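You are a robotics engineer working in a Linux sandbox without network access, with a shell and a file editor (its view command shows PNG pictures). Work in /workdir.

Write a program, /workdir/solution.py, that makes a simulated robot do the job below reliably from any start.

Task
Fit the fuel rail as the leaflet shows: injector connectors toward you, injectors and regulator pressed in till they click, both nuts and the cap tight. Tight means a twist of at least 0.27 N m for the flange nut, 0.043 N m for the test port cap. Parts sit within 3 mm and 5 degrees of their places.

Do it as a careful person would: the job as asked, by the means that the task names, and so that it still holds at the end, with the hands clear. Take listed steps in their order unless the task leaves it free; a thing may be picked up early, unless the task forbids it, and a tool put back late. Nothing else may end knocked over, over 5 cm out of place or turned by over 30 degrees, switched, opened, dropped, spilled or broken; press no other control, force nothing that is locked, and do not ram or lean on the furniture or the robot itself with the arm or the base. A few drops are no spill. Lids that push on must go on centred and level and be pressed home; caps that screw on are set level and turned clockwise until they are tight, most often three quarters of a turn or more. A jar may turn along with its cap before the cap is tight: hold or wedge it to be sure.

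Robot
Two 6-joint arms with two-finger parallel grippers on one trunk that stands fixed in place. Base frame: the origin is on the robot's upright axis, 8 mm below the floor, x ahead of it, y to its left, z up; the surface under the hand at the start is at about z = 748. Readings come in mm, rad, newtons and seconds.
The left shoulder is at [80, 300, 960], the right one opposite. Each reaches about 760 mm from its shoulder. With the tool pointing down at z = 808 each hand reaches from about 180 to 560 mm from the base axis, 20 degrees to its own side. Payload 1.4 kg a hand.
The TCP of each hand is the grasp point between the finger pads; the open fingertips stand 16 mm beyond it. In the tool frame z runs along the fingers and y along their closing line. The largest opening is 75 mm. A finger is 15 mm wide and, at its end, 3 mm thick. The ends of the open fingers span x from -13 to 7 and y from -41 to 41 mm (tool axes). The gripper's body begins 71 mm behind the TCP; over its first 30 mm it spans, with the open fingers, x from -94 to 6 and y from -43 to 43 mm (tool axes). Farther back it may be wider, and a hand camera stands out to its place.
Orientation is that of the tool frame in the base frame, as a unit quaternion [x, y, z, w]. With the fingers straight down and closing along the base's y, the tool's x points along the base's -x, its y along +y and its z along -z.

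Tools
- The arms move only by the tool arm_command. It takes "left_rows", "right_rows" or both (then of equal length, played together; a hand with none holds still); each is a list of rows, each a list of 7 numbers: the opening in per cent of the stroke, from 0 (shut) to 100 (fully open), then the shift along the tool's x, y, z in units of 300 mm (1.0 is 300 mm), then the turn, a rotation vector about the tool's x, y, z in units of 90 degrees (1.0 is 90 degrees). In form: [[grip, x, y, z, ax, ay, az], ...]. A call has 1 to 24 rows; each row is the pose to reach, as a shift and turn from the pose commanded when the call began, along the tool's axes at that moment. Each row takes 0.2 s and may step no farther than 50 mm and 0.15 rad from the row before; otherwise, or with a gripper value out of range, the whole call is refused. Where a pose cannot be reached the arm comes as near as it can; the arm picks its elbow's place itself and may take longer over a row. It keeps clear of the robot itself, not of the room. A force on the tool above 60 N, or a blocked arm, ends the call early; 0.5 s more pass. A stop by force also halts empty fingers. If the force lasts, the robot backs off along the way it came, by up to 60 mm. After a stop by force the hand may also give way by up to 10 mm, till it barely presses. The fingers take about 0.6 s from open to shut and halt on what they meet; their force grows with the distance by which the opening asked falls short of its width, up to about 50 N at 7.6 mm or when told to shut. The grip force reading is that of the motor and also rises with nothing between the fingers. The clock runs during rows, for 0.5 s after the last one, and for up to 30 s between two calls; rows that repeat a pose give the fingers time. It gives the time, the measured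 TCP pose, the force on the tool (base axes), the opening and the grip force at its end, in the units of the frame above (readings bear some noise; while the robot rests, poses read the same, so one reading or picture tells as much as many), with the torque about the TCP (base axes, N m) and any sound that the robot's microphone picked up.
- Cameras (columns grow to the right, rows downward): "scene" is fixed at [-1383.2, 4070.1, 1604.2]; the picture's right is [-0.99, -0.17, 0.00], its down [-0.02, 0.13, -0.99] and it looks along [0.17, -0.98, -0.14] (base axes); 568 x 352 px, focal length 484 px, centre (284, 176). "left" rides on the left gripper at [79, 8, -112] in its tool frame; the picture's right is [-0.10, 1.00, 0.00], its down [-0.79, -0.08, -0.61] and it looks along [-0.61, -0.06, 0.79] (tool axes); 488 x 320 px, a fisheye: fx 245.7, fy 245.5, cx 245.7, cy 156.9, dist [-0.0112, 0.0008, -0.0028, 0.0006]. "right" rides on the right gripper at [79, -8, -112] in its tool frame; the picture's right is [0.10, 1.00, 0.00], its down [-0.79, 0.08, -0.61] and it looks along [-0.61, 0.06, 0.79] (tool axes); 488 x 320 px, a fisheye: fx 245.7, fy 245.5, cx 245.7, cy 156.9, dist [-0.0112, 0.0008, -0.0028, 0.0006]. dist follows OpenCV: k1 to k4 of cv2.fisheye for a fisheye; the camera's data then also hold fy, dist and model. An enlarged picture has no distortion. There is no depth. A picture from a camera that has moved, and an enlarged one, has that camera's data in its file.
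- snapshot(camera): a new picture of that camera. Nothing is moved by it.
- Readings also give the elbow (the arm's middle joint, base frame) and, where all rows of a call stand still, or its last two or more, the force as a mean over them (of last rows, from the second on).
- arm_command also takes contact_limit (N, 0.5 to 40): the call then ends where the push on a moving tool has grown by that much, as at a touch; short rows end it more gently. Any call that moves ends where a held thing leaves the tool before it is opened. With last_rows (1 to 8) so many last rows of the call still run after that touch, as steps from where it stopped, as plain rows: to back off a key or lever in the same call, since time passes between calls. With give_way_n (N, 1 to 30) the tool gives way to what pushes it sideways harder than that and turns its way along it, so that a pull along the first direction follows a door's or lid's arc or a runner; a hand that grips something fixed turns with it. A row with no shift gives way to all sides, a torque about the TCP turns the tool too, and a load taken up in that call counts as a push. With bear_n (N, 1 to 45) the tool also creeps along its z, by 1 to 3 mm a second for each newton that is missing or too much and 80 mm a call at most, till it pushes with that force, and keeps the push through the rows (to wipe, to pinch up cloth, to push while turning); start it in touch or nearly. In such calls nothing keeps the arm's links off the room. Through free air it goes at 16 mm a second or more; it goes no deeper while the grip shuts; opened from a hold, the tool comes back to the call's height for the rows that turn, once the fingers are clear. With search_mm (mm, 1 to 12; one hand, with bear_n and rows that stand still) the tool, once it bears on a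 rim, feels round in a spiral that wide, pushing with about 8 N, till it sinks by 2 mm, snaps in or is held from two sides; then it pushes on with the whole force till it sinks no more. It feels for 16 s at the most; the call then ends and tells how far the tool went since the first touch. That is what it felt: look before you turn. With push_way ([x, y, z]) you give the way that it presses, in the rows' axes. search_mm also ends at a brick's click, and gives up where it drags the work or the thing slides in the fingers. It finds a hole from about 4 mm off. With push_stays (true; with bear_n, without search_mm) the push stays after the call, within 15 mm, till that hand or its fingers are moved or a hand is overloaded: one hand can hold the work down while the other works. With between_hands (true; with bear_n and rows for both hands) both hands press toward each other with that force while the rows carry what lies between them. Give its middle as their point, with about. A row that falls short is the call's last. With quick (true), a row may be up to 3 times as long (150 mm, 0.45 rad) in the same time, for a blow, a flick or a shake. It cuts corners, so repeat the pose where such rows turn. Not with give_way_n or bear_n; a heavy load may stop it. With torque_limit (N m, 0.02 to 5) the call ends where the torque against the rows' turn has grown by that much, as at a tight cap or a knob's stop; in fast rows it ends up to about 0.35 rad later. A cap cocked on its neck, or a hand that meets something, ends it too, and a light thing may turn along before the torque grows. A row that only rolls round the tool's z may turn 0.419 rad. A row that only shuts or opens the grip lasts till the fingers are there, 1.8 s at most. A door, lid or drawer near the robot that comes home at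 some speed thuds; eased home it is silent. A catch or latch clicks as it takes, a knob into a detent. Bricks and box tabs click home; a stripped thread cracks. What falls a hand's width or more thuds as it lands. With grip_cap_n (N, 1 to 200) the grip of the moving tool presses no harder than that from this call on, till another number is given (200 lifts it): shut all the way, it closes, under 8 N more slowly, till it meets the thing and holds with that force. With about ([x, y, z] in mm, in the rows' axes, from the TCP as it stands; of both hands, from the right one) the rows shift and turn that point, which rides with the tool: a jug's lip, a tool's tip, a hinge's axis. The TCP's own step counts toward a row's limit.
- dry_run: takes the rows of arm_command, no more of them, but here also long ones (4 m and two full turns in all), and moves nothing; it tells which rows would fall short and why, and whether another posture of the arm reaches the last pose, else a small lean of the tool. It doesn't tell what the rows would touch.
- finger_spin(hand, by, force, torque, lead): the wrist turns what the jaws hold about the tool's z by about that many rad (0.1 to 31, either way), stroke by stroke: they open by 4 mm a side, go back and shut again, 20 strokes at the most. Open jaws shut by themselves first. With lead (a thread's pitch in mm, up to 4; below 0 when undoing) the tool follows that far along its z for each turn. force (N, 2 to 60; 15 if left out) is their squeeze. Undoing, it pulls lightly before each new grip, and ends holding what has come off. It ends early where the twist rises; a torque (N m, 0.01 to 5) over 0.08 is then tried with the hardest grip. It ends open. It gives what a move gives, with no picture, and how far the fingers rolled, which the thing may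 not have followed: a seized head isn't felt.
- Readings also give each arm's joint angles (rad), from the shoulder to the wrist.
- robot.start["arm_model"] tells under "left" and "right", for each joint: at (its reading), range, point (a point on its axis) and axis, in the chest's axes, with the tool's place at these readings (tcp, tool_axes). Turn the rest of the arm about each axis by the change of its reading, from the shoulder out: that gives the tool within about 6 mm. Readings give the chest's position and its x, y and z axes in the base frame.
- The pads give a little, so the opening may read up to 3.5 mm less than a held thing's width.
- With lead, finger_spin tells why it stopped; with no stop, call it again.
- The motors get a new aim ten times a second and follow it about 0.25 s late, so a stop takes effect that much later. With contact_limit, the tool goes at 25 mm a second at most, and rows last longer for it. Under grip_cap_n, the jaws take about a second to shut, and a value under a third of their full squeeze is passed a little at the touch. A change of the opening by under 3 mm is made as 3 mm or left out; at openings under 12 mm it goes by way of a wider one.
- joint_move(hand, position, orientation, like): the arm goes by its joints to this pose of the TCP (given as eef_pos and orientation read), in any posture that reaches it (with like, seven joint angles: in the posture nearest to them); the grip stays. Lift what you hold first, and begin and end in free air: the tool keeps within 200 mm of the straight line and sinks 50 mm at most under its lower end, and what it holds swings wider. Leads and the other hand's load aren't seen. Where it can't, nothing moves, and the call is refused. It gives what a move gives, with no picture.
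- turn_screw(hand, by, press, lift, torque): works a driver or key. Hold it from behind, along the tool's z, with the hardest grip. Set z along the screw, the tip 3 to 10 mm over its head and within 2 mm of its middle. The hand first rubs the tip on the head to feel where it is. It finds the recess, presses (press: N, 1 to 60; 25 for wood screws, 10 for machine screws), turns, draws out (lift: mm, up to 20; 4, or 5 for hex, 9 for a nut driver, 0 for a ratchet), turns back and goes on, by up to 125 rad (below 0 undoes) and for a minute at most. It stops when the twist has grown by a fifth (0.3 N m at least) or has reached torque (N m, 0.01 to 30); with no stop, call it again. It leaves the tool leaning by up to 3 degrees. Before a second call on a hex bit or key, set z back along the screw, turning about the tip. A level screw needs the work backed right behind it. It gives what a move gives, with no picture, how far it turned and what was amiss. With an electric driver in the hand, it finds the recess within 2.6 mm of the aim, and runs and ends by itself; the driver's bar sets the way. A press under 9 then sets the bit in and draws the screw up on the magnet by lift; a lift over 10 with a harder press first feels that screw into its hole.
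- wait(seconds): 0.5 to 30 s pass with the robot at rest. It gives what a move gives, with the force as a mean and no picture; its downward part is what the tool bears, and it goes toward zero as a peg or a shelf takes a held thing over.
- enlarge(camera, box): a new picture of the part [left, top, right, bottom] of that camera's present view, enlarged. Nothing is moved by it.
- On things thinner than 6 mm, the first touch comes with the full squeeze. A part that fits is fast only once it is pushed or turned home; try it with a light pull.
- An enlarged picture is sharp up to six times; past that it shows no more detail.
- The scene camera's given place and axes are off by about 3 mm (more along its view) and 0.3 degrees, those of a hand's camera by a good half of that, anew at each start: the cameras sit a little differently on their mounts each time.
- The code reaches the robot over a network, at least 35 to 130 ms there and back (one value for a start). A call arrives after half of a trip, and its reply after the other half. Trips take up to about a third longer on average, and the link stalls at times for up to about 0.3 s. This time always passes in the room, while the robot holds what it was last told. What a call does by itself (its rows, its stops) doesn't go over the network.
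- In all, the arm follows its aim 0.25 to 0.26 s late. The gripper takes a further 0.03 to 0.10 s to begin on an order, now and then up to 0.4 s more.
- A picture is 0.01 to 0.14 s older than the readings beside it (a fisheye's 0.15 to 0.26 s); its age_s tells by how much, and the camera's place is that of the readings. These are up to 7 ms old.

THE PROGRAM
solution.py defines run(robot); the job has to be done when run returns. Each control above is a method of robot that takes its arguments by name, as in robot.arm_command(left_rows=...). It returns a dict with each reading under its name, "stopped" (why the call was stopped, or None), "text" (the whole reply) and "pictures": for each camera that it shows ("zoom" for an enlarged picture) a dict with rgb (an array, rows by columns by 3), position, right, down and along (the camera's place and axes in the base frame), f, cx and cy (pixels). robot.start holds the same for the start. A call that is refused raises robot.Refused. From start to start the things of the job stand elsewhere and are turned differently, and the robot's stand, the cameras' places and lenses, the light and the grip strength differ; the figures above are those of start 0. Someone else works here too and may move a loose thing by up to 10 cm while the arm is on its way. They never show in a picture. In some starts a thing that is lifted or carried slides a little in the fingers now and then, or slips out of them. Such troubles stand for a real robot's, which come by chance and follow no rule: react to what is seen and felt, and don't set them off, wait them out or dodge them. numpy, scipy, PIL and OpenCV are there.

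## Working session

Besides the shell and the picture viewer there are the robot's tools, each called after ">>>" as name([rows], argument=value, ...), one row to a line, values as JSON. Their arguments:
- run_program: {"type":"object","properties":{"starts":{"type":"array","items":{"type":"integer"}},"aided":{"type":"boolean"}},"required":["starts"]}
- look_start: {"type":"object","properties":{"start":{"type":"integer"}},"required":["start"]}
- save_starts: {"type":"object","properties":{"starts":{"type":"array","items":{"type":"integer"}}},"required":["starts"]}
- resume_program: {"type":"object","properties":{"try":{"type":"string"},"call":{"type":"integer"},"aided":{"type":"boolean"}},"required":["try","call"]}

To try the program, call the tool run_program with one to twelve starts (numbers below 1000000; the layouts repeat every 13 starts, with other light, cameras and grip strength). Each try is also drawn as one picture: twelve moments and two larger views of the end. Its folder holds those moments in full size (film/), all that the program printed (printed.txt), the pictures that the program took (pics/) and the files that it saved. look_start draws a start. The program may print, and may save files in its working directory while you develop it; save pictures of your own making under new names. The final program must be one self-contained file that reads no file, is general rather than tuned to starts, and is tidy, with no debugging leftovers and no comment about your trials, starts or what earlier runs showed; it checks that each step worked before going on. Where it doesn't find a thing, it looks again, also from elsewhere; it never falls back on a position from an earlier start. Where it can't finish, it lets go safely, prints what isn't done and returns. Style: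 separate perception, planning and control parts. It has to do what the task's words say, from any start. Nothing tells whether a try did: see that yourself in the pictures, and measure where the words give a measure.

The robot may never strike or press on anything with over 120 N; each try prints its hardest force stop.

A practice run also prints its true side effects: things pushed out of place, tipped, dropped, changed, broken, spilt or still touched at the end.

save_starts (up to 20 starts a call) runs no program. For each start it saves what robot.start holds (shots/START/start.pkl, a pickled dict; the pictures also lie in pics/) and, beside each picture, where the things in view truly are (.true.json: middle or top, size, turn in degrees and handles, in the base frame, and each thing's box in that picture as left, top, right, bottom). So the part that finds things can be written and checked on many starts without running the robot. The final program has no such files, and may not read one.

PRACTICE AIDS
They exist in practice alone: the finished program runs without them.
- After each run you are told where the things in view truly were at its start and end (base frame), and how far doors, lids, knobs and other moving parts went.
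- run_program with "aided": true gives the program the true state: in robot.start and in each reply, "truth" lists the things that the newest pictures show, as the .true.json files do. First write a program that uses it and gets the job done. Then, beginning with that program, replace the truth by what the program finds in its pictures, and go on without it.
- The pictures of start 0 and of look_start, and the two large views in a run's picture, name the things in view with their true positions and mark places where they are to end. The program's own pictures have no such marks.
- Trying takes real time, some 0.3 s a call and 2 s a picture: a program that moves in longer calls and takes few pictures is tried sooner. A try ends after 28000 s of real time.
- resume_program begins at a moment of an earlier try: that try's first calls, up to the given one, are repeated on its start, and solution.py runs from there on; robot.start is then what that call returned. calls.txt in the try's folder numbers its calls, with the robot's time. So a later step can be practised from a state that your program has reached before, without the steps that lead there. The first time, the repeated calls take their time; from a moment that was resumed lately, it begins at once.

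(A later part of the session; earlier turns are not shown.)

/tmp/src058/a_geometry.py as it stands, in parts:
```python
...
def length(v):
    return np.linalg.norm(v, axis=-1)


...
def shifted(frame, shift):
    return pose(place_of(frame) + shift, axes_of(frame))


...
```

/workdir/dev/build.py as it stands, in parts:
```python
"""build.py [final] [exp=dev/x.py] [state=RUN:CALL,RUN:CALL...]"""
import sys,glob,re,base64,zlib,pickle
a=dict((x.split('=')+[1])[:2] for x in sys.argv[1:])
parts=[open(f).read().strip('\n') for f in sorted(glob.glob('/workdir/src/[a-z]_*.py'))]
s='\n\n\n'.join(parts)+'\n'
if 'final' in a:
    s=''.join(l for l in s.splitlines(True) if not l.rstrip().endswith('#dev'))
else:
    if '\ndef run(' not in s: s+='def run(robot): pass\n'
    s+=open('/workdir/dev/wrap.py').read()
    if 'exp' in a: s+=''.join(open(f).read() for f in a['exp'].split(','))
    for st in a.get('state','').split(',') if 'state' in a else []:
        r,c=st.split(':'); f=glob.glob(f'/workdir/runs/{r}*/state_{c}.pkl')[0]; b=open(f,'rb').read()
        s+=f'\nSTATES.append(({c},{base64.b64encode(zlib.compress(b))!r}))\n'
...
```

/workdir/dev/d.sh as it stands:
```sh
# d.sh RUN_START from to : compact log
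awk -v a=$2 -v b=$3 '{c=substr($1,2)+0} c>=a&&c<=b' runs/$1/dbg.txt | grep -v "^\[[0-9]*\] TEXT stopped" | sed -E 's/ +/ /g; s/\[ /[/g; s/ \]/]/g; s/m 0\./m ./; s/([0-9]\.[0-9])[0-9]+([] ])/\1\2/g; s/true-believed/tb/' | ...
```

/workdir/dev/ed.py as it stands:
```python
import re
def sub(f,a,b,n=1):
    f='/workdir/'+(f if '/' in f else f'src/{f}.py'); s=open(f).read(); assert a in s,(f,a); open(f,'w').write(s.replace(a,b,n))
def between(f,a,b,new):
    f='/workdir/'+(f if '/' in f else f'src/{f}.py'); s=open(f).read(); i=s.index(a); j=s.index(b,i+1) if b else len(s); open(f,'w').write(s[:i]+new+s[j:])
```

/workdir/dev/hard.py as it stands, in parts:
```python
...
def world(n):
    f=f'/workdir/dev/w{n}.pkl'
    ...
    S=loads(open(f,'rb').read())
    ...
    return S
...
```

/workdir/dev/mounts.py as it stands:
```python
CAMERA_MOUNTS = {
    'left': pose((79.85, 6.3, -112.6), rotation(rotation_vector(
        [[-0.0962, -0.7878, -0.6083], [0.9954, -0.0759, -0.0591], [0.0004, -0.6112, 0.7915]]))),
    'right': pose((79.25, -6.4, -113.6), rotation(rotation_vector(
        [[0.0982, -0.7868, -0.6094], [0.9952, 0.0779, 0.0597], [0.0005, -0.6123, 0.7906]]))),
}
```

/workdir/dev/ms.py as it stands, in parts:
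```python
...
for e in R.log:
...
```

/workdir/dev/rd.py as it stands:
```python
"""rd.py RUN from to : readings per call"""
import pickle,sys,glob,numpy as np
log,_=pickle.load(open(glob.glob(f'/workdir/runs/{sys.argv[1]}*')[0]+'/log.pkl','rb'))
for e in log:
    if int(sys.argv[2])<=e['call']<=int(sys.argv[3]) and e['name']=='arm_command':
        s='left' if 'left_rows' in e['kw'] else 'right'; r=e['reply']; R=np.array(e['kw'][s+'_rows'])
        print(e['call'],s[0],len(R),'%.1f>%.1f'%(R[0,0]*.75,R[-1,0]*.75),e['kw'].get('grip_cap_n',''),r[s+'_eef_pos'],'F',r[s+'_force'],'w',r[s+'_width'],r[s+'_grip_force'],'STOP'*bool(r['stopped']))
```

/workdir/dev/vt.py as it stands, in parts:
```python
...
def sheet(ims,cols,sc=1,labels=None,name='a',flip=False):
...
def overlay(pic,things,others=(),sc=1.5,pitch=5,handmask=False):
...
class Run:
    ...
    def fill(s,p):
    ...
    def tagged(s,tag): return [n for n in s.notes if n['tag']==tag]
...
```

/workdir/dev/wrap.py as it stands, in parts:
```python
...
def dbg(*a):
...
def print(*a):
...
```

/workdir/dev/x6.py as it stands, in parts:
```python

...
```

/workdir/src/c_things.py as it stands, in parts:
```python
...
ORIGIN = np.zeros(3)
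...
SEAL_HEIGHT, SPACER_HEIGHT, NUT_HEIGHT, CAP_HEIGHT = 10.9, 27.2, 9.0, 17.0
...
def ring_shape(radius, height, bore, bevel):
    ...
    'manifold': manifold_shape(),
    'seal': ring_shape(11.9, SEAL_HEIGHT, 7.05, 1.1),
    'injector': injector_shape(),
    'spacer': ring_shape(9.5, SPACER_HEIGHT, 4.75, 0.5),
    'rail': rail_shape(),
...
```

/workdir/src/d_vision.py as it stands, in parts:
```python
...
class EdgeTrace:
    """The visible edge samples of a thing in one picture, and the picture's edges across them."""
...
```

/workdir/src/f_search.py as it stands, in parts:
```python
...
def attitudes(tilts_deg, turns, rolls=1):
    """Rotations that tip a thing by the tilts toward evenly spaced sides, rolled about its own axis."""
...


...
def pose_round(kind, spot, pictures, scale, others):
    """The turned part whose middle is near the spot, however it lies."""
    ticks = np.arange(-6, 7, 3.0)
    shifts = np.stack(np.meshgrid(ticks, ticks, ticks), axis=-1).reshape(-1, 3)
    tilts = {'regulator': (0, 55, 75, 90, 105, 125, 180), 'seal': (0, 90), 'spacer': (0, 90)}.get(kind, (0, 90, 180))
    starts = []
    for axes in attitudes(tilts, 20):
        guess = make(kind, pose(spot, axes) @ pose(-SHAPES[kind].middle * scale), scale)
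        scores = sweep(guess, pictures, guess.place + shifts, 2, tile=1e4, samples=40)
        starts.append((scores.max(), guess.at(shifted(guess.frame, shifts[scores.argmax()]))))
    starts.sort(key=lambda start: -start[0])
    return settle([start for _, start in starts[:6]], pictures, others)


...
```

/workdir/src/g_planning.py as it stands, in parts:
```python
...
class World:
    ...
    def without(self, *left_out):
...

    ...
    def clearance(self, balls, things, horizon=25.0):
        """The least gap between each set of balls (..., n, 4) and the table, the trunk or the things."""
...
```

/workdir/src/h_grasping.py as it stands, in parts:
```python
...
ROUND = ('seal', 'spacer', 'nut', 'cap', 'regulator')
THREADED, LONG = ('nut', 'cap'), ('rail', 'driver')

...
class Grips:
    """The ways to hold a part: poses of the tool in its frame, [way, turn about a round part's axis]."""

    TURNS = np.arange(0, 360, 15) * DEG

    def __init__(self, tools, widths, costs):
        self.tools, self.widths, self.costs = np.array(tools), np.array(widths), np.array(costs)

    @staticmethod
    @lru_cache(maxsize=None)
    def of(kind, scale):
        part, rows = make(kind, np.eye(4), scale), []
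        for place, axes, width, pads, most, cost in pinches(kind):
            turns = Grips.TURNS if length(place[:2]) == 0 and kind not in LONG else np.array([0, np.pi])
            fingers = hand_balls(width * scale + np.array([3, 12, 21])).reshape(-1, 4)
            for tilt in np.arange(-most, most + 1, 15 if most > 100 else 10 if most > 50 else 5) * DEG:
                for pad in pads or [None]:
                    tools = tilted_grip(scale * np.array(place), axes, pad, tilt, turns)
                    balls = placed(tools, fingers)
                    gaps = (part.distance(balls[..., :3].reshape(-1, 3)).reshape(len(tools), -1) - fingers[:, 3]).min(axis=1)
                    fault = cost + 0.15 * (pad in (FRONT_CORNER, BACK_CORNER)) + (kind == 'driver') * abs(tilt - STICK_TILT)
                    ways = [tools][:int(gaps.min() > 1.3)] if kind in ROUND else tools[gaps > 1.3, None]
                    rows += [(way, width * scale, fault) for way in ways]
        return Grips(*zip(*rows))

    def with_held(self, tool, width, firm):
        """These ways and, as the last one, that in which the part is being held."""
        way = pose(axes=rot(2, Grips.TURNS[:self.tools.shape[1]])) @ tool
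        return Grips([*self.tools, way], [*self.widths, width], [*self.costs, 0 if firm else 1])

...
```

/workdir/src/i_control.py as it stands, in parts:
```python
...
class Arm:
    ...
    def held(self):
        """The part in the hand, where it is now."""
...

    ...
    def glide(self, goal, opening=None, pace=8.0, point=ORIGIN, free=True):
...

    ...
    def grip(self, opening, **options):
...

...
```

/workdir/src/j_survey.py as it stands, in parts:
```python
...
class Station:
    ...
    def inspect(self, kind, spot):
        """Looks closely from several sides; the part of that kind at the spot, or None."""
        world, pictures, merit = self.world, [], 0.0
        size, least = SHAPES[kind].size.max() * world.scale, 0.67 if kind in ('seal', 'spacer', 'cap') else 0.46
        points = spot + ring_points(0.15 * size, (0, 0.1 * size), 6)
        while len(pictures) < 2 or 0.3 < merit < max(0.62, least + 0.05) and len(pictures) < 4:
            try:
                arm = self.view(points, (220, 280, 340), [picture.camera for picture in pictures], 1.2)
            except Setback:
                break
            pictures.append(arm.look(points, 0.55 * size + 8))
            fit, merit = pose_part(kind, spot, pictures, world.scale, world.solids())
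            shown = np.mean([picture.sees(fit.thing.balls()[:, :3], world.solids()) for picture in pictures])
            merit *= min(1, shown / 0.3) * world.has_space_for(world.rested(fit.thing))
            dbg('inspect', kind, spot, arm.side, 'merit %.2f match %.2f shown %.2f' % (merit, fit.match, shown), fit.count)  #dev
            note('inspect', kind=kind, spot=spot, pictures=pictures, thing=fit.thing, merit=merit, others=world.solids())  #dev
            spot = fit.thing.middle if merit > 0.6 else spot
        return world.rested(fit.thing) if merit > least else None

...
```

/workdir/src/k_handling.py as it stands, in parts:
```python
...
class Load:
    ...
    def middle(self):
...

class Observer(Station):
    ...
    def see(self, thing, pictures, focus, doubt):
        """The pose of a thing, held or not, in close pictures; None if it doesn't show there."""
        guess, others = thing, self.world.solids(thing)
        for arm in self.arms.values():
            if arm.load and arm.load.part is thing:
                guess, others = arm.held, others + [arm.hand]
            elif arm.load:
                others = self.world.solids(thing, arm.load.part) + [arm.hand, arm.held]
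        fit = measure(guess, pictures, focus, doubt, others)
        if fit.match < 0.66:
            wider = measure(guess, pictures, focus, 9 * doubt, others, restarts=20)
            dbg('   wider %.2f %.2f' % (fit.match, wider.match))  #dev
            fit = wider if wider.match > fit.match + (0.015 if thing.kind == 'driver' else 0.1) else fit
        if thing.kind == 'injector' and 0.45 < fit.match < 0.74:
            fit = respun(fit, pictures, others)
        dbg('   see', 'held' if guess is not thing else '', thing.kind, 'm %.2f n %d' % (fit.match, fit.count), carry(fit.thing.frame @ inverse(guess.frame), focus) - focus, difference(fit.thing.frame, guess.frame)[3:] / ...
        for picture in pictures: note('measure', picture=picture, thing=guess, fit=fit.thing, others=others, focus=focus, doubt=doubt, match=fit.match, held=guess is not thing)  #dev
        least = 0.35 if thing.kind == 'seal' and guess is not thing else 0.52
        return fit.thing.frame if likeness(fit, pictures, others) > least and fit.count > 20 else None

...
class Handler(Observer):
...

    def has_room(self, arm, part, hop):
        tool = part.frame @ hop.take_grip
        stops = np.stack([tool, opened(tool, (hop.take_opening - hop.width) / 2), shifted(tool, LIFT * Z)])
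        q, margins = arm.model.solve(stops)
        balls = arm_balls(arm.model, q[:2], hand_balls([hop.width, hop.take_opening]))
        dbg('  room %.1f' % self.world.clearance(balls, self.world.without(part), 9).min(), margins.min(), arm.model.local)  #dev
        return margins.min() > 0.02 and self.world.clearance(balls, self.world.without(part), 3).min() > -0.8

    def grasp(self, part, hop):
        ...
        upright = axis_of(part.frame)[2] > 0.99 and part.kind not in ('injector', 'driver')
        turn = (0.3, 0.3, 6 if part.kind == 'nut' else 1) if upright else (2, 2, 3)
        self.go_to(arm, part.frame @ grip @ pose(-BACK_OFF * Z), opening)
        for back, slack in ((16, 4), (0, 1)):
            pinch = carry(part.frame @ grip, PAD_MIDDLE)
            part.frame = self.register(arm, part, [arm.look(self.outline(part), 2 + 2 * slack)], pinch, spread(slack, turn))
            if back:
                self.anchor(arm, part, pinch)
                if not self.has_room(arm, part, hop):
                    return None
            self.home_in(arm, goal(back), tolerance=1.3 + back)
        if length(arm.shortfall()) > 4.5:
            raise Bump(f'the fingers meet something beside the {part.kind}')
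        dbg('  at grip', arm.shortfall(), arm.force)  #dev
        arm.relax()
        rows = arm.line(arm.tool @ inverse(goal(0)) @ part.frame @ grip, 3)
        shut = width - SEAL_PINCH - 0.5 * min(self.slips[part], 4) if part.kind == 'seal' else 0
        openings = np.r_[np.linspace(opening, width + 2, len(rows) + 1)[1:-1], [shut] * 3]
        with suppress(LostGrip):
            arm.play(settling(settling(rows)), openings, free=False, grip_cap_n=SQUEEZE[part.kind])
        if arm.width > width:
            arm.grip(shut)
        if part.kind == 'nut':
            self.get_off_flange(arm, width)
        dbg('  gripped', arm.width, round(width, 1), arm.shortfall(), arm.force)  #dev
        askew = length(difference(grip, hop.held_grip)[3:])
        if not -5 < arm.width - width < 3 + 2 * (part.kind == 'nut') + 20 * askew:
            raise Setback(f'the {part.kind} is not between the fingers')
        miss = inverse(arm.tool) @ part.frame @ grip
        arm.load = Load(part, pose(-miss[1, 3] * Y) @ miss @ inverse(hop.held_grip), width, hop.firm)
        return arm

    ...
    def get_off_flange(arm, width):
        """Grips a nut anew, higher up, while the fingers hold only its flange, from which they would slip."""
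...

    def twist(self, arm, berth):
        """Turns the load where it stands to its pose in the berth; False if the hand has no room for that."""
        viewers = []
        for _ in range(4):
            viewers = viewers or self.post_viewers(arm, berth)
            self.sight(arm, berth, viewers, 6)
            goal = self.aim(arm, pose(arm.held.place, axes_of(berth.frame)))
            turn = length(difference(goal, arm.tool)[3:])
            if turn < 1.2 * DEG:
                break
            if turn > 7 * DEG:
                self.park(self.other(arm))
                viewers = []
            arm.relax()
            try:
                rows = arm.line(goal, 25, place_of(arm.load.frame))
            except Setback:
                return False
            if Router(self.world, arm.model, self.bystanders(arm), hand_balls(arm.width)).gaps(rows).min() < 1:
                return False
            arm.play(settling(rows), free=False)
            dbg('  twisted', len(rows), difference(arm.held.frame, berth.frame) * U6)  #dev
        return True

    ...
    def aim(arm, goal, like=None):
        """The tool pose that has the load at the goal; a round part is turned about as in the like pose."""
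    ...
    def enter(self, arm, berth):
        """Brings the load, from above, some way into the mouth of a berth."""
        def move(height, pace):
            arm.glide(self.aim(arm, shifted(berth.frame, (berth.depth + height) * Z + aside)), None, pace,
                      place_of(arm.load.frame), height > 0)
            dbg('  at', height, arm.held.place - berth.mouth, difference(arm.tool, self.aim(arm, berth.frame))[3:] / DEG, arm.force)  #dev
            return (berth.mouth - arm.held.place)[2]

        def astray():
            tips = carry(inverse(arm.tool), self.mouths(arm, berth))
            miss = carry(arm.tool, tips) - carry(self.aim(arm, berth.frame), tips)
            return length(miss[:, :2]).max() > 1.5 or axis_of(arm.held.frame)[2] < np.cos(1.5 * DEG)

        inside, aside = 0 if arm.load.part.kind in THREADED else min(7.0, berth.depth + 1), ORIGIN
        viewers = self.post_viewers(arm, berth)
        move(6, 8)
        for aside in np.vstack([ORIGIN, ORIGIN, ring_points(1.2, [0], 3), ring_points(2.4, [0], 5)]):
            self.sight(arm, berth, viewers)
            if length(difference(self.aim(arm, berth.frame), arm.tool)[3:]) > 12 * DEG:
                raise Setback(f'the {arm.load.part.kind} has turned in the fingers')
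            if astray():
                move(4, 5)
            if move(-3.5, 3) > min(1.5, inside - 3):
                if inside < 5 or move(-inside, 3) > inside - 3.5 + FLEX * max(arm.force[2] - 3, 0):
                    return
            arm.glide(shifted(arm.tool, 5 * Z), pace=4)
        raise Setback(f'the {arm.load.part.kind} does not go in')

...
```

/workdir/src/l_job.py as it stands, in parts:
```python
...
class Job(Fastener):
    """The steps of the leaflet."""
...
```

```bash
cd /workdir && grep -n "^class Hop" -A14 src/h_grasping.py; grep -n "has_room" src/*.py dev/*.py; python3 - <<'E'
exec(open('/workdir/dev/ed.py').read())
sub('c_things',"ring_shape(11.9, SEAL_HEIGHT, 7.05, 1.1)","ring_shape(11.78, SEAL_HEIGHT, 6.96, 1.08)")
sub('c_things',"ring_shape(9.5, SPACER_HEIGHT, 4.75, 0.5)","ring_shape(9.6, SPACER_HEIGHT, 4.77, 0.55)")
sub('f_search',"""    tilts = {'regulator': (0, 55, 75, 90, 105, 125, 180), 'seal': (0, 90), 'spacer': (0, 90)}.get(kind, (0, 90, 180))
    starts = []
    for axes in attitudes(tilts, 20):""","""    tilts = {'regulator': (0, 55, 75, 90, 105, 125, 180), 'seal': (0, 22, 45, 68, 90), 'spacer': (0, 90)}
    starts = []
    for axes in attitudes(tilts.get(kind, (0, 90, 180)), 20):""")
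sub('k_handling',"""    def has_room(self, arm, part, hop):
""","""    def room(self, arm, part, hop):
        \"\"\"The gap that the hand will have beside the part.\"\"\"
""")
sub('k_handling',"return margins.min() > 0.02 and self.world.clearance(balls, self.world.without(part), 3).min() > -0.8",
 "return self.world.clearance(balls, self.world.without(part), 4).min() if margins.min() > 0.02 else -np.inf")
sub('k_handling',"""                if not self.has_room(arm, part, hop):
                    return None
""","""                if (room := self.room(arm, part, hop)) < -0.8:
                    return None
                if part.kind == 'seal':
                    grip, hop.held_grip = (shifted(tool, min(3 - room, 1.2) * Z) for tool in (grip, hop.held_grip))
""")
sub('k_handling',"""            self.get_off_flange(arm, width)
""","""            self.get_off_flange(arm, width)
        if part.kind == 'seal':
            self.trim_pinch(arm, width, shut)
""")
sub('k_handling',"""    def twist(self, arm, berth):""","""    @staticmethod
    def trim_pinch(arm, width, shut):
        \"\"\"Pinches a seal anew while the fingers squash it or barely hold it; higher up if they hold its boss.\"\"\"
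        for _ in range(4):
            if abs(arm.width - shut) > 0.7:
                dbg('  pinch off %.1f' % (arm.width - shut))  #dev
                on_boss = arm.width > width + 3
                with suppress(LostGrip):
                    arm.grip(max(arm.width, width) + 7)
                    if on_boss:
                        arm.glide(shifted(arm.tool, 1.3 * Z), pace=2)
                    arm.grip(shut)

    def twist(self, arm, berth):""")
sub('k_handling',"""        def astray():""","""        def dip():
            \"\"\"A seal tips over on the rim, so it is lifted again until it comes down near the middle.\"\"\"
            trim = ORIGIN
            for _ in range(4 * (arm.load.part.kind == 'seal')):
                depth = move(-3.5, 3, trim)
                miss = (arm.held.place - berth.mouth - aside) * [1, 1, 0]
                if length(miss) < 1.15:
                    return depth
                trim = (trim - miss) / 2
                move(5, 4, trim)
            return move(-3.5, 3, trim)

        def astray():""")
sub('k_handling',"""        def move(height, pace):
            arm.glide(self.aim(arm, shifted(berth.frame, (berth.depth + height) * Z + aside)), None, pace,""","""        def move(height, pace, trim=ORIGIN):
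            arm.glide(self.aim(arm, shifted(berth.frame, (berth.depth + height) * Z + aside + trim)), None, pace,""")
sub('k_handling',"if move(-3.5, 3) > min(1.5, inside - 3):","if dip() > min(1.5, inside - 3):")
E
bash dev/d.sh 064_start137 1000 1075 | grep -v "see \|wider" | cut -c1-130; bash dev/d.sh 064_start142 845 905 | grep -v "wider\|see rail" | cut -c1-130
```

```text
276:class Hop:
277-    """One arm takes a part up in one grip and sets it down at a berth."""
278-
279-    def __init__(self, side, width, firm, take, put, berth, held_grip=None):
280-        self.side, self.width, self.firm, self.berth = side, width, firm, berth
281-        (self.take_grip, self.take_opening), (self.put_grip, self.put_opening) = take, put
282-        self.held_grip = self.take_grip if held_grip is None else held_grip
283-
284-
285-class Relay:
286-    """Finds the cheapest chain of hops that brings a part to one of some berths, the goals.
287-
288-    Costs are first guessed from reach alone, and worked out only for the places of the best chain.
289-    """
290-
src/k_handling.py:227:    def has_room(self, arm, part, hop):
src/k_handling.py:250:                if not self.has_room(arm, part, hop):
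[1002] RESULT 0.7 mm .1 deg None
[1002] plan nut 1.5 R(34/0>35/0)
[1005] room 3.1 0.6 [0.0 -0.2 1.7]
[1008] at grip [-0.5 0.2 -0.7] [-3.3 -0.1 1.5]
[1009] gripped 11.8 12.9 [-0.8 -0.0 -0.6] [0.3 -0.2 0.1]
[1016] at 6 [-0.7 -0.8 6.] [-0.1 0.2 -0.0] [-3.9 -0.6 -0.2]
[1018] sight [-1.1 -1.0 6.6] None
[1019] at 4 [-0.1 -0.2 3.0] [-0.1 -0.0 0.0] [1.3 -0.1 1.6]
[1020] at -3.5 [-0.1 0.7 -3.1] [0.1 0.1 0.1] [-0.3 1. 1.5]
[1024] pulled [0.3 -0.7 5.9] [2.3 0.2 -6.4]
[1026] crank right 119.9 50.0
[1034] stroke h 7.4 T 0.0 13.3 [-0.9 1.3 -0.6] None
[1041] SETBACK the nut is not on its thread 
[1047] crank right 119.9 50.0
[1056] stroke h 5.8 T 0.1 12.6 [-0.6 -0.5 -2.3] None
[1063] stroke h 6.1 T 0.1 12.6 [-0.1 -0.1 -0.5] None
[1069] stroke h 5.5 T 0.1 12.6 [-0.2 0.3 -0.8] None
[848] twists [0.0 0.0 0.3 0.3 0.4 0.3 0.2 0.5 0.5] idle 0.1 12.7
[852] see manifold m .80 n 326 [0.2 -2.7 2.2] [-0.0 0.1 -0.1]
[852] see nut m .70 n 149 [0.3 0.0 0.7] [-0.0 -0.0 -19.8]
[852] RESULT 0.8 mm .1 deg None
[852] plan nut 1.9 R(49/0>49/0)
[854] see nut m .83 n 173 [-0.0 1.3 -0.8] [-0.0 0.0 -0.1]
[854] room 3.9 0.4 [0.0 -1.3 0.8]
[856] see nut m .83 n 171 [-0.1 -0.0 -0.6] [-0.0 0.0 -0.2]
[857] at grip [0.3 0.8 0.8] [-1.8 -0.7 2.8]
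[858] gripped 0.0 13.7 [-0.9 0.8 -0.7] [-0.6 0.3 1.6]
[858] SETBACK the nut is not between the fingers 
[862] see nut m .45 n 37 [-21.1 9.2 -29.8] [-1.5 -4.5 0.0]
[864] round [0.0]
[864] inspect nut [434.1 -357.5 758.3] right merit 0.8 match 0.8 shown 0.8 61
[866] round [0.0]
[866] inspect nut [390.1 -355.6 751.3] right merit 0.5 match 0.5 shown 0.3 86
[868] round [0.0]
[868] inspect nut [390.1 -355.6 751.3] right merit 0.2 match 0.5 shown 0.1 57
[870] patch [415. -400. 754.1] 13 13 13
[872] patch [415. -400. 754.1] 13 13 13
[872] round [0.2 0.1 0.1 0.1 0.1 0.1 0.1 0.1 0.1]
[874] inspect nut [398.6 -385.3 749.1] right merit 0.6 match 0.6 shown 0.6 113
[876] inspect nut [400.7 -385.3 740.2] right merit 0.0 match 0.8 shown 0.0 65
[878] round [0.0]
[878] inspect nut [438.7 -389.8 760.8] right merit 0.5 match 0.5 shown 1.0 161
[881] round [0.0]
[881] inspect nut [438.7 -389.8 760.8] right merit 0.3 match 0.4 shown 0.2 199
[884] round [0.0]
[884] inspect nut [438.7 -389.8 760.8] right merit 0.4 match 0.4 shown 1.0 483
[886] round [0.0]
[886] inspect nut [438.7 -389.8 760.8] right merit 0.4 match 0.4 shown 1.0 654
[889] inspect nut [383.4 -328.1 749.8] right merit 0.6 match 0.6 shown 1.0 146
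[891] round [0.0]
[891] inspect nut [386.4 -330.1 744.1] right merit 0.5 match 0.5 shown 1.0 253
[893] round [0.0]
[893] inspect nut [386.4 -330.1 744.1] right merit 0.5 match 0.5 shown 1.0 367
[895] round [0.0]
[895] inspect nut [386.4 -330.1 744.1] right merit 0.5 match 0.5 shown 0.5 376
[895] snatch right -48.4 w14 34.0
[895] snatch left -392.0 w14 34.0
[895] plan nut inf 
[895] SETBACK there is no way to bring the nut to its place 
[897] see nut m .21 n 140 [2.4 1.2 -2.1] [-0.2 0.0 0.5]
[899] inspect nut [393.1 -317.2 753.5] right merit 0.6 match 0.6 shown 0.6 92
[901] round [0.0]
[901] inspect nut [392.9 -309.7 740.5] right merit 0.5 match 0.5 shown 0.6 293
[903] round [0.0]
[903] inspect nut [392.9 -309.7 740.5] right merit 0.5 match 0.5 shown 0.6 275
[905] round [0.0]
[905] inspect nut [392.9 -309.7 740.5] right merit 0.5 match 0.5 shown 0.6 392
[905] plan driver 1.1 R(25/0>25/0)
```

```bash
cd /workdir && python3 dev/ms.py 064_start142 4 0.6 854,856,862,864,889,899,903,905; python3 dev/rd.py 064_start142 855 860; bash dev/d.sh 064_start142 905 1100 | grep -E "plan|shove|SETB|gripped|merit 0.[7-9]" | cut -c1-130; grep -h -A12 "plan nut" runs/06[0124]_*/dbg.txt | grep gripped | awk '{printf "%.1f ", $3-$4}'; sed -n '/^def nut_shape/,/^def /p' src/c_things.py
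```

```text
855 r 8 31.7>31.7  [414.4, -354.3, 780.3] F [-2.7, 0.6, 2.9] w 31.7 0.1 
857 r 7 31.7>31.7  [426.2, -354.1, 769.6] F [-1.8, -0.7, 2.8] w 31.7 0.1 
858 r 3 0.0>0.0 35 [427.2, -354.9, 770.3] F [-1.5, 0.8, 2.1] w 0.0 0.0 
859 r 3 12.0>12.0  [428.2, -355.8, 771.4] F [0.2, 0.4, 0.5] w 12.0 0.1 
860 r 10 12.0>12.0  [399.0, -360.3, 797.5] F [3.3, 0.9, -3.6] w 12.0 0.1 
[905] plan driver 1.1 R(25/0>25/0)
[913] gripped 26.6 26.2 [-1.1 0.5 -0.7] [5.5 -2.7 3.1]
[922] shove [-169.9 -286.7 15.4] [0. 80. 0.] 2.4 [-6.4 64.6 0.] None
[943] inspect nut [395.3 -261.4 746.1] right merit 0.7 match 0.7 shown 0.6 58
[946] shove [-159.6 -234.7 18.5] [5.2 29.5 0.] 5.6 [6.4 41.5 0.] None
[982] shove [-155.5 -234.1 14.6] [5.2 29.5 0.] 5.7 [7.4 41.3 0.] None
[1007] shove [-166.9 -259.8 16.1] [20.5 56.3 0.] 5.6 [23.4 60.6 0.] None
[1023] inspect nut [450.2 -256.2 749.8] right merit 0.7 match 0.7 shown 0.6 105
[1053] inspect nut [481.0 -252.8 746.7] right merit 0.8 match 0.8 shown 0.6 92
-0.9 -0.9 -1.0 -1.0 -1.0 -0.8 -0.8 -0.8 3.1 3.1 -0.7 -0.7 -1.0 -1.0 -1.1 -1.1 -0.7 -0.7 -1.0 2.9 -0.6 -0.8 -1.0 -1.0 2.6 -1.0 1.9 3.0 -1.1 3.0 -1.1 -1.1 -1.0 -1.0 -0.9 -0.7 -0.3 -0.9 -0.9 -1.2 3.3 -1.1 -0.9 -0.9 -0.8 -1.2 2.9 2.9 -0.3 0.6 0.0 1.8 -1.0 -1.2 -1.0 -1.0 -1.1 -0.9 -1.1 -1.1 -0.9 -0.9 -1.0 -1.0 -0.9 -0.9 -0.7 -13.7 -1.0 def nut_shape():
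    """Its flats face along y and at every 60 degrees from there."""
    shape = Shape()
    shape.lathe(ORIGIN, Z, [(4.6, 0, ''), (9.3, 0, 'o'), (9.3, 1.6, 'o'), (7, 2.5, ''), (4.6, 2.5, '')])
    shape.circle(NUT_HEIGHT * Z, Z, 4.6)
    corners = np.array([(8.1 * np.cos(k), 8.1 * np.sin(k), 0) for k in np.arange(6) * np.pi / 3])
    shape.hull(np.vstack([corners + 1.6 * Z, corners + NUT_HEIGHT * Z]))
    shape.loop(corners + NUT_HEIGHT * Z)
    for corner in corners:
        shape.line(corner + 2.5 * Z, corner + NUT_HEIGHT * Z)
    shape.rod(ORIGIN, Z, 9.3, 0, 1.6)
    shape.rod(ORIGIN, Z, 7, 1.6, NUT_HEIGHT)
    return shape


def regulator_shape():
```

View /workdir/pics/a.png

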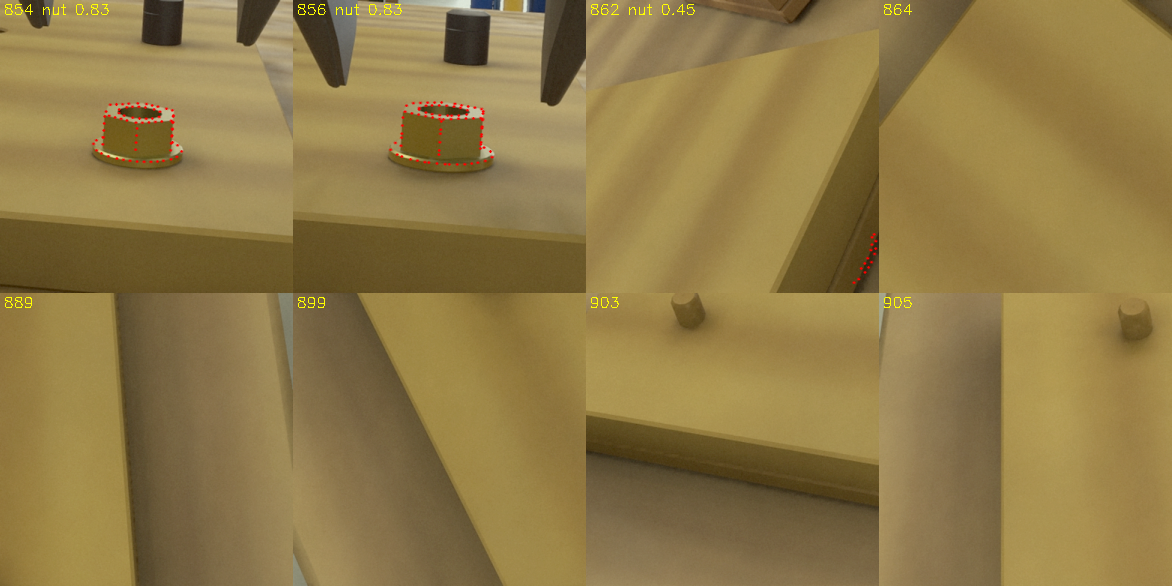

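```bash
cd /workdir && awk '{c=substr($1,2)+0} c>=920&&c<=1200' runs/064_start142/dbg.txt | grep -E "inspect|plan|see  *nut" | sed -E 's/ +/ /g; s/right |left |inspect nut //g' | cut -c1-80 | head -50 | paste - - ; python3 - <<'E'
import pickle
log,_=pickle.load(open('/workdir/runs/064_start142/log.pkl','rb'))
for e in log:
    if e['call'] in(857,858): print(e['reply']['text'][-260:])
E
sed -n 100,190p src/f_search.py; sed -n 145,156p src/c_things.py; grep -n "def tint" -A22 src/d_vision.py
```

```text
[937] [ 383.21 -266.02 744.89] merit 0.65 match 0.65 shown 0.64 94	[939] [ 394.09 -262.36 737.16] merit 0.62 match 0.62 shown 0.40 145
[941] see nut m 0.48 n 69 [ 0.1 -0.89 -0.14] [-1.16 -0.24 1.27]	[943] [ 395.37 -261.42 746.15] merit 0.72 match 0.72 shown 0.64 58
[945] [ 392.99 -262.38 739.78] merit 0.69 match 0.69 shown 0.64 104	[959] [ 381.13 -265.62 746.86] merit 0.54 match 0.54 shown 1.00 138
[961] [ 381.13 -265.62 746.86] merit 0.50 match 0.50 shown 0.64 238	[964] [ 381.13 -265.62 746.86] merit 0.42 match 0.42 shown 0.65 375
[967] [ 381.13 -265.62 746.86] merit 0.44 match 0.44 shown 0.73 469	[970] [ 424.23 -250.7 753.17] merit 0.68 match 0.68 shown 0.88 104
[973] [ 415.92 -256.35 743.83] merit 0.56 match 0.56 shown 0.62 169	[975] [ 415.92 -256.35 743.83] merit 0.47 match 0.47 shown 0.43 181
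[978] [ 415.92 -256.35 743.83] merit 0.57 match 0.57 shown 0.44 275	[980] see nut m 0.67 n 72 [-10.3 -1.5 -8.29] [ 1.99 -0.12 0.08]
[993] [ 400.39 -253.19 747.34] merit 0.66 match 0.66 shown 0.56 110	[995] [ 383.63 -284.03 749.63] merit 0.48 match 0.48 shown 0.46 254
[997] [ 383.63 -284.03 749.63] merit 0.53 match 0.53 shown 0.64 325	[1000] [ 383.63 -284.03 749.63] merit 0.53 match 0.53 shown 0.37 311
[1002] see nut m 0.39 n 115 [-2.59 1.31 -0.82] [ 0.92 0.48 -2.22]	[1004] [ 389.6 -294.62 754.24] merit 0.49 match 0.49 shown 1.00 89
[1006] [ 389.6 -294.62 754.24] merit 0.67 match 0.67 shown 0.64 136	[1019] [ 417.43 -253.91 747.1 ] merit 0.52 match 0.52 shown 0.76 131
[1021] [ 417.43 -253.91 747.1 ] merit 0.00 match 0.69 shown 0.00 100	[1023] [ 450.28 -256.26 749.82] merit 0.72 match 0.72 shown 0.64 105
[1026] [ 452.74 -255.04 747.61] merit 0.51 match 0.51 shown 0.76 272	[1028] [ 452.74 -255.04 747.61] merit 0.00 match 0.60 shown 0.00 129
[1035] [ 527.67 -234.21 743.4 ] merit 0.45 match 0.45 shown 1.00 107	[1037] [ 527.67 -234.21 743.4 ] merit 0.53 match 0.53 shown 0.54 150
[1040] [ 527.67 -234.21 743.4 ] merit 0.00 match 0.56 shown 0.15 194	[1053] [ 481.09 -252.85 746.74] merit 0.84 match 0.84 shown 0.64 92
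[1056] [ 489.55 -250.96 742.21] merit 0.00 match 0.72 shown 0.00 55	[1145] [ 367.29 -388.88 736.62] merit 0.84 match 0.84 shown 1.00 109
[1147] [ 363.55 -389.6 731.62] merit 0.83 match 0.83 shown 1.00 442	[1149] see nut m 0.79 n 233 [-1.59 0.46 -1.19] [-0.11 0.64 -0.05]
[1150] plan driver 1.08 R(30/0>27/0)	[1168] plan nut 1.99 R(47/1>49/0)
[1170] see nut m 0.79 n 202 [-2.26 0.03 -4.89] [ 0.04 -0.09 1.25]	[1173] see nut m 0.77 n 199 [ 0.27 -0.04 -0.34] [ 0.03 -0.11 0.13]
[1198] see nut m 0.78 n 214 [ 0.19 -0.2 0.01] [0. 0.01 6.58]	
nt angles: [-0.23, 0.452, 0.0, 2.587, -0.738, 1.321, -0.232]
right_elbow: [192.0, -331.0, 1197.0]
right joints allow a turn about the tool's z of: [2.269, -1.92]
chest position: [0.0, -0.1, 959.8]
chest axes: [[1.0, 0.0, 0.0], [0.0, 1.0, 0.0], [0.0, 0.0, 1.0]]
t angles: [-0.23, 0.452, 0.0, 2.587, -0.744, 1.326, -0.232]
right_elbow: [192.0, -330.9, 1197.9]
right joints allow a turn about the tool's z of: [2.269, -1.745]
chest position: [0.0, -0.1, 959.8]
chest axes: [[1.0, 0.0, 0.0], [0.0, 1.0, 0.0], [0.0, 0.0, 1.0]]
    dbg(kind, np.array([f[0] for f in found]))  #dev
    score, thing = max(found, key=lambda pair: pair[0], default=(0, None))
    return thing if score > least else None


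def seen_share(pictures, places, others, evidence):
    """The mean of evidence(picture, pixels, distances) over the pictures that show each place."""
    total, count = np.zeros(len(places)), np.zeros(len(places))
    for picture in pictures:
        distances = length(places - picture.eye)
        rows = np.flatnonzero(picture.shows(picture.project(places)) & (distances < 600))
        rows = rows[picture.sees(places[rows], others, hand=False)]
        weight = np.minimum(330 / distances[rows], 1) ** 2
        total[rows] += weight * evidence(picture, picture.project(places[rows]), distances[rows])
        count[rows] += weight
    return total / (count + 0.7)


def tint_share(pictures, places, others, colour):
    return seen_share(pictures, places, others, lambda picture, pixels, _: picture.sample(
        cv2.GaussianBlur(picture.tint(colour), (0, 0), 3), pixels))


def green_spots(pictures, table, others, count):
    """Places above the table that look green in all pictures, the clearest first."""
    places = []
    for picture in pictures:
        _, _, sizes, middles = cv2.connectedComponentsWithStats((picture.tint('green') > 0.5).astype(np.uint8))
        rays = picture.rays(middles[1:][sizes[1:, 4] > 5])
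        rays = rays[rays[:, 2] < -0.2]
        places += [picture.eye + rays * (table + z - picture.eye[2]) / rays[:, 2:] for z in range(8, 130, 3)]
    places = np.vstack(places + [np.zeros((0, 3))])
    places = places[((places[:, :2] > TABLE_LOW) & (places[:, :2] < TABLE_HIGH)).all(axis=1)]
    places = places[np.all([thing.distance(places) > 3 for thing in others], axis=0)]
    scores = tint_share(pictures, places, others, 'green')
    dbg('green', scores[summits(places, scores, 30, count)])  #dev
    return places[summits(places, scores - 0.2, 30, count)]


def round_spots(pictures, places, radius, colour, others, count):
    """The places at which a ball of that colour shows best in all pictures."""
    angles = np.arange(16) * np.pi / 8
    ring = np.column_stack([np.cos(angles), np.sin(angles)])
    pattern = np.column_stack([np.cos(2 * angles), np.sin(2 * angles)]) / len(ring)

    def outline(picture, pixels, distances):
        rim = pixels[:, None] + (radius * picture.focal[0] / distances)[:, None, None] * ring
        tint = picture.sample(picture.tint(colour), (rim + pixels[:, None]) / 2).mean(axis=1)
        return tint * np.maximum(dot(picture.sample(picture.edge_field(1.5)[..., :2], rim), pattern), 0).sum(axis=1)

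    places = places[np.all([thing.distance(places + 0.6 * radius * Z) > 0.7 * radius for thing in others], axis=0)]
    scores = seen_share(pictures, places, others, outline)
    dbg('round', scores[summits(places, scores, 1.5 * radius, count)])  #dev
    return places[summits(places, scores, 1.5 * radius, count)]


def attitudes(tilts_deg, turns, rolls=1):
    """Rotations that tip a thing by the tilts toward evenly spaced sides, rolled about its own axis."""
    return np.array([rot(2, 2 * np.pi * turn / count) @ rot(1, tilt) @ rot(2, 2 * np.pi * roll / rolls)
                     for tilt in np.array(tilts_deg) * DEG for count in [max(1, round(turns * np.sin(tilt)))]
                     for turn in range(count) for roll in range(rolls)])


def likeness(fit, pictures, others):
    """The match of a fit's edges, lessened where the pictures lack the thing's colour."""
    if fit.thing.kind not in COLOURS:
        return fit.match
    colour, points = COLOURS[fit.thing.kind]
    points = fit.thing.point(points)
    tints = np.concatenate([picture.sample(picture.tint(colour), picture.project(points))[picture.sees(points, others)]
                            for picture in pictures])
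    return fit.match * min(1, (tints.sum() + 1) / (0.7 * len(tints) + 1))


def settle(starts, pictures, others, merit=likeness):
    """The best of the edge fits from several starts, with its merit."""
    per_mm = np.mean([picture.focal[0] / length(starts[0].place - picture.eye) for picture in pictures])
    others = [thing for thing in others if any(in_the_way(thing, picture.eye, starts[0].middle) for picture in pictures)]

    def ranked(things, blurs=(3, 2, 1.5, 1, 0.6, 0.4, 0.3)):
        fits = [fit_edges(thing, pictures, spread_at(spread(4, 12), thing.place - thing.middle), others,
                          np.maximum(per_mm * np.array(blurs), 0.8), slack=2.5) for thing in things]
        return sorted(((fit, merit(fit, pictures, others) * min(1, fit.count / 50)) for fit in fits), key=lambda pair: -pair[1])

    best = ranked([fit.thing for fit, _ in ranked(starts, (3, 2, 1.5))[:4]])[0][0].thing
    steps = np.random.default_rng(0).normal(size=(6, 6)) * [2, 2, 2, 0.15, 0.15, 0.15]
    return ranked([best] + [best.at(shifted(turned_about(best.frame, best.middle, rotation(step[3:])), step[:3]))
                            for step in steps])[0]


def green_pixels(picture, spot, others):
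INJECTOR_GREEN = np.vstack([ring_points(8.5, (39, 46, 53), 6),
                            [(x, y, z) for x in (-16, -25) for y in (-6, 6) for z in (43, 52)]])
INJECTOR_DARK, INJECTOR_RED = ring_points(8.5, (24, 31), 5), ring_points(6.5, (72.5,), 6)
INJECTOR_CORE = np.array([(0, 0, 42), (0, 0, 52), (-12, 0, 48), (-22, 0, 48)], float)
INJECTOR_SPINE = np.vstack([ring_points(0, range(3, 78, 6), 1), (-25, -3, 48), (-25, 3, 48)])
COLOURS = {'seal': ('dark', ring_points(9.5, (5, 9), 8)), 'cap': ('dark', ring_points(4.5, (4, 9, 14), 5)),
           'nut': ('brass', ring_points(6, (2, 7), 6)), 'regulator': ('brass', ring_points(12, (22, 31, 40), 6))}
# The colour and the radius with which a part shows from afar, and the height of its middle.
BLOBS = {'seal': ('dark', 11.9, 5), 'spacer': ('dark', 11.5, 12), 'nut': ('brass', 9.7, 4), 'cap': ('dark', 7.8, 8),
         'regulator': ('brass', 19.8, 18), 'driver': ('orange', 14.5, 14)}


89:    def tint(self, colour):
90-        """From 0 to 1, how clearly each pixel has the colour."""
91-        r, g, b = np.moveaxis(cv2.GaussianBlur(self.rgb.astype(np.float32), (0, 0), 0.7), -1, 0)
92-        excess = {'green': lambda: (g - np.maximum(r, 0.9 * b)) / (g + 15) - 0.14,
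93-                  'red': lambda: (r - 1.5 * np.maximum(g, b)) / (r + 15) - 0.15,
94-                  'dark': lambda: 0.3 * (0.8 - np.maximum(r, g) / np.percentile(r, 70)),
95-                  'brass': lambda: (np.minimum(r, 1.25 * g) - 1.3 * b) / (r + 15),
96-                  'orange': lambda: (r - g - b) / (r + 15) - 0.06,
97-                  'blue': lambda: (b - np.maximum(g, 1.4 * r)) / (b + 15) - 0.14}[colour]()
98-        return np.clip(excess / 0.14, 0, 1)
99-
100-    def depth(self, others=()):
101-        """How far the hand or the nearest of the others is, at every fourth pixel; 0 at the rim of the lens."""
102-        pixels = np.stack(np.meshgrid(*[np.arange(1.5, size, 4) for size in self.size]), axis=-1)
103-        rays = self.rays(pixels.reshape(-1, 2))
104-        depth = np.min([thing.first_hit(self.eye, rays) for thing in (self.hand, *others)], axis=0)
105-        return (np.minimum(depth, 5000).reshape(pixels.shape[:2]) * self.inside(pixels, 0)).astype(np.float32)
106-
107-    @cached_property
108-    def unhidden(self):
109-        """1 for pixels that show neither the hand nor the rim of the lens, else 0."""
110-        free = cv2.erode((self.depth() > 1000).astype(np.uint8), np.ones((2, 2)))
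111-        return cv2.resize(free, tuple(self.size), interpolation=cv2.INTER_NEAREST)
```

```bash
cd /workdir && cat > /tmp/i1.py <<'E'
exec(open('/workdir/dev/vt.py').read())
ims=[];lab=[]
for d in sorted(glob.glob('/workdir/runs/05[58]_*')+glob.glob('/workdir/runs/06[0-4]_*')):
    if not os.path.exists(d+'/dbg.txt') or not re.search('inspect (nut|cap|spacer|seal)',open(d+'/dbg.txt').read()): continue
    try: R=Run(os.path.basename(d))
    except Exception as e: continue
    N=R.tagged('inspect')
    for n,nx in zip(N,N[1:]+[None]):
        if n['kind'] in('nut','cap','spacer','seal') and (nx is None or len(nx['pictures'])<=len(n['pictures'])) and n['merit']>.6:
            p=R.fill(n['pictures'][-1]); ims.append(cv2.resize(overlay(p,[n['thing']],n['others'],.5,8),(170,170))); lab.append('%s %s %.2f %d/%d'%(d.split('start')[1],n['kind'][:2],n['merit'],sum(len(EdgeTrace(q,n['thing'],n['others'],4).rows) for q in n['pictures']),len(n['pictures'])))
sheet(ims,7,1,lab,flip=True); print(len(ims))
E
python3 /tmp/i1.py
```

```text
27
```

View /workdir/pics/a.png

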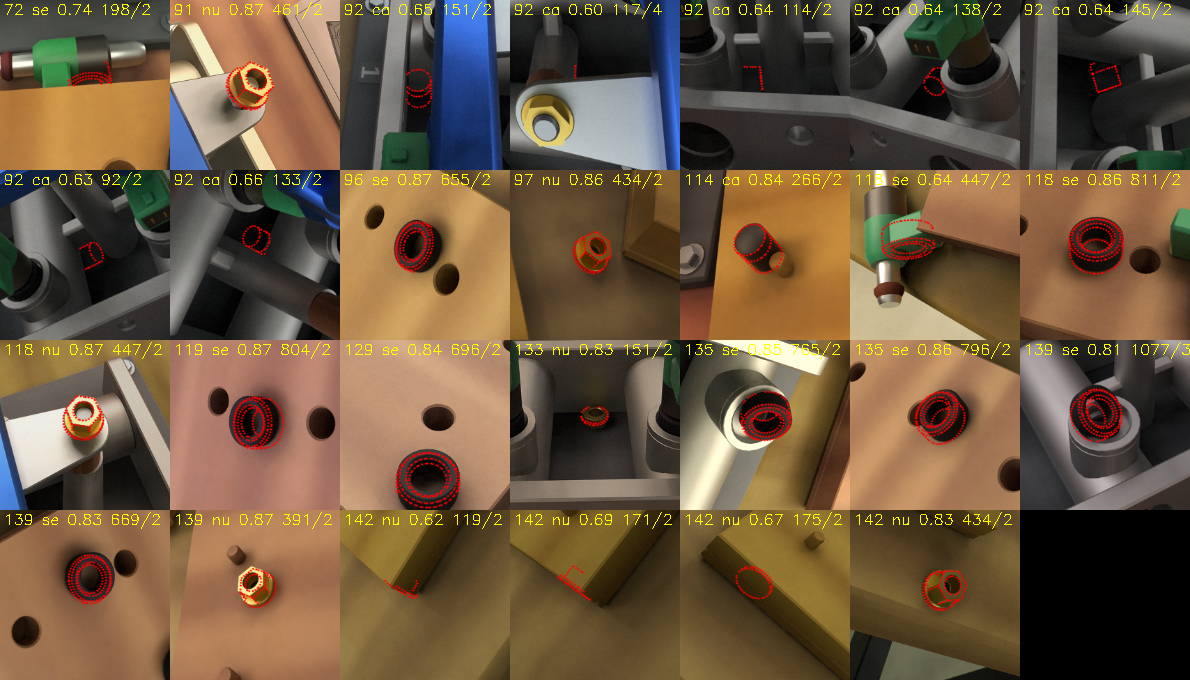

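```bash
cd /workdir && python3 - <<'E'
exec(open('/workdir/dev/ed.py').read())
sub('h_grasping',"THREADED, LONG = ('nut', 'cap'), ('rail', 'driver')","THREADED, SMALL, LONG = ('nut', 'cap'), ('seal', 'spacer', 'nut', 'cap'), ('rail', 'driver')")
sub('j_survey',"0.67 if kind in ('seal', 'spacer', 'cap') else 0.46","0.73 if kind in SMALL else 0.46")
sub('k_handling',"""            fit = wider if wider.match > fit.match + (0.015 if thing.kind == 'driver' else 0.1) else fit
""","""            margin = 0.015 if thing.kind == 'driver' else 0.1
            if wider.match > max(fit.match + margin, 0.7 * (thing.kind in SMALL and guess is thing)):
                fit = wider
""")
E
cat > dev/x12.py <<'E'
KINDS = ['seal']
Job.lay_out = lambda self: None
E
python3 dev/build.py exp=dev/x6.py,dev/x12.py; head -30 dev/sim.py | cut -c1-160
```

```text
3812 lines
"""planning-level dry run: sim.py N... (worlds) or RUN:CALL ; K=kinds, V=1 verbose"""
exec(open('/workdir/dev/vt.py').read())
exec(open('/workdir/dev/fake.py').read())
import traceback
V=os.environ.get('V'); OUT=[]
def dbg(*a):
    if V: print(*a)
    if a[0] in('SETBACK','  no view') and (t:='!'+' '.join(map(str,a[1:]))) not in OUT: OUT.append(t)
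    if a[0]=='FETCH': OUT.append('F:%s%s'%(a[1][:3],a[2].astype(int)))
    if a[0]=='  snatch' and not OUT[-1:]==['sn']: OUT.append('%s/%d'%(a[2],a[3])); OUT.append('sn')
    if a[0]==' shove': OUT.append('sh%s>%s:%s'%(a[1][:2].astype(int),a[2][:2].astype(int),a[3]))
    if a[0]==' crank' and a[2]<100: OUT.append('span%d'%a[2])
    if a[0]==' plan' and 4<float(a[2])<99: OUT.append(a[2]+':'+a[3].split(' ')[0])
def note(*a,**k): pass
def truly(*a): return None
def measure(thing,*a,**k): return Fit(thing,None,1.,100)
_g=Handler.grasp
def grasp(s,part,hop):
    s.arms[hop.side].robot.floor=hop.width-1.5; return _g(s,part,hop)
Handler.grasp=grasp
_r=Fake.reply
def reply(s):
    for k in s.width: s.width[k]=max(s.width[k],s.floor) if s.width[k]<1 else s.width[k]
    return dict(_r(s),text='snap' if any(f.name=='bear_down' for f in traceback.extract_stack()) else '')
Fake.reply=reply; Fake.floor=0
_rv=Observer.review
def review(s,arm,part,host,doubt):
    _rv(s,arm,part,host,doubt)
    if part.kind in THREADED: part.frame=shifted(part.frame,-Z*min(3,part.place[2]-s.world.manifold.point(SEATS[part.kind])[0,2]))
Observer.review=review
```

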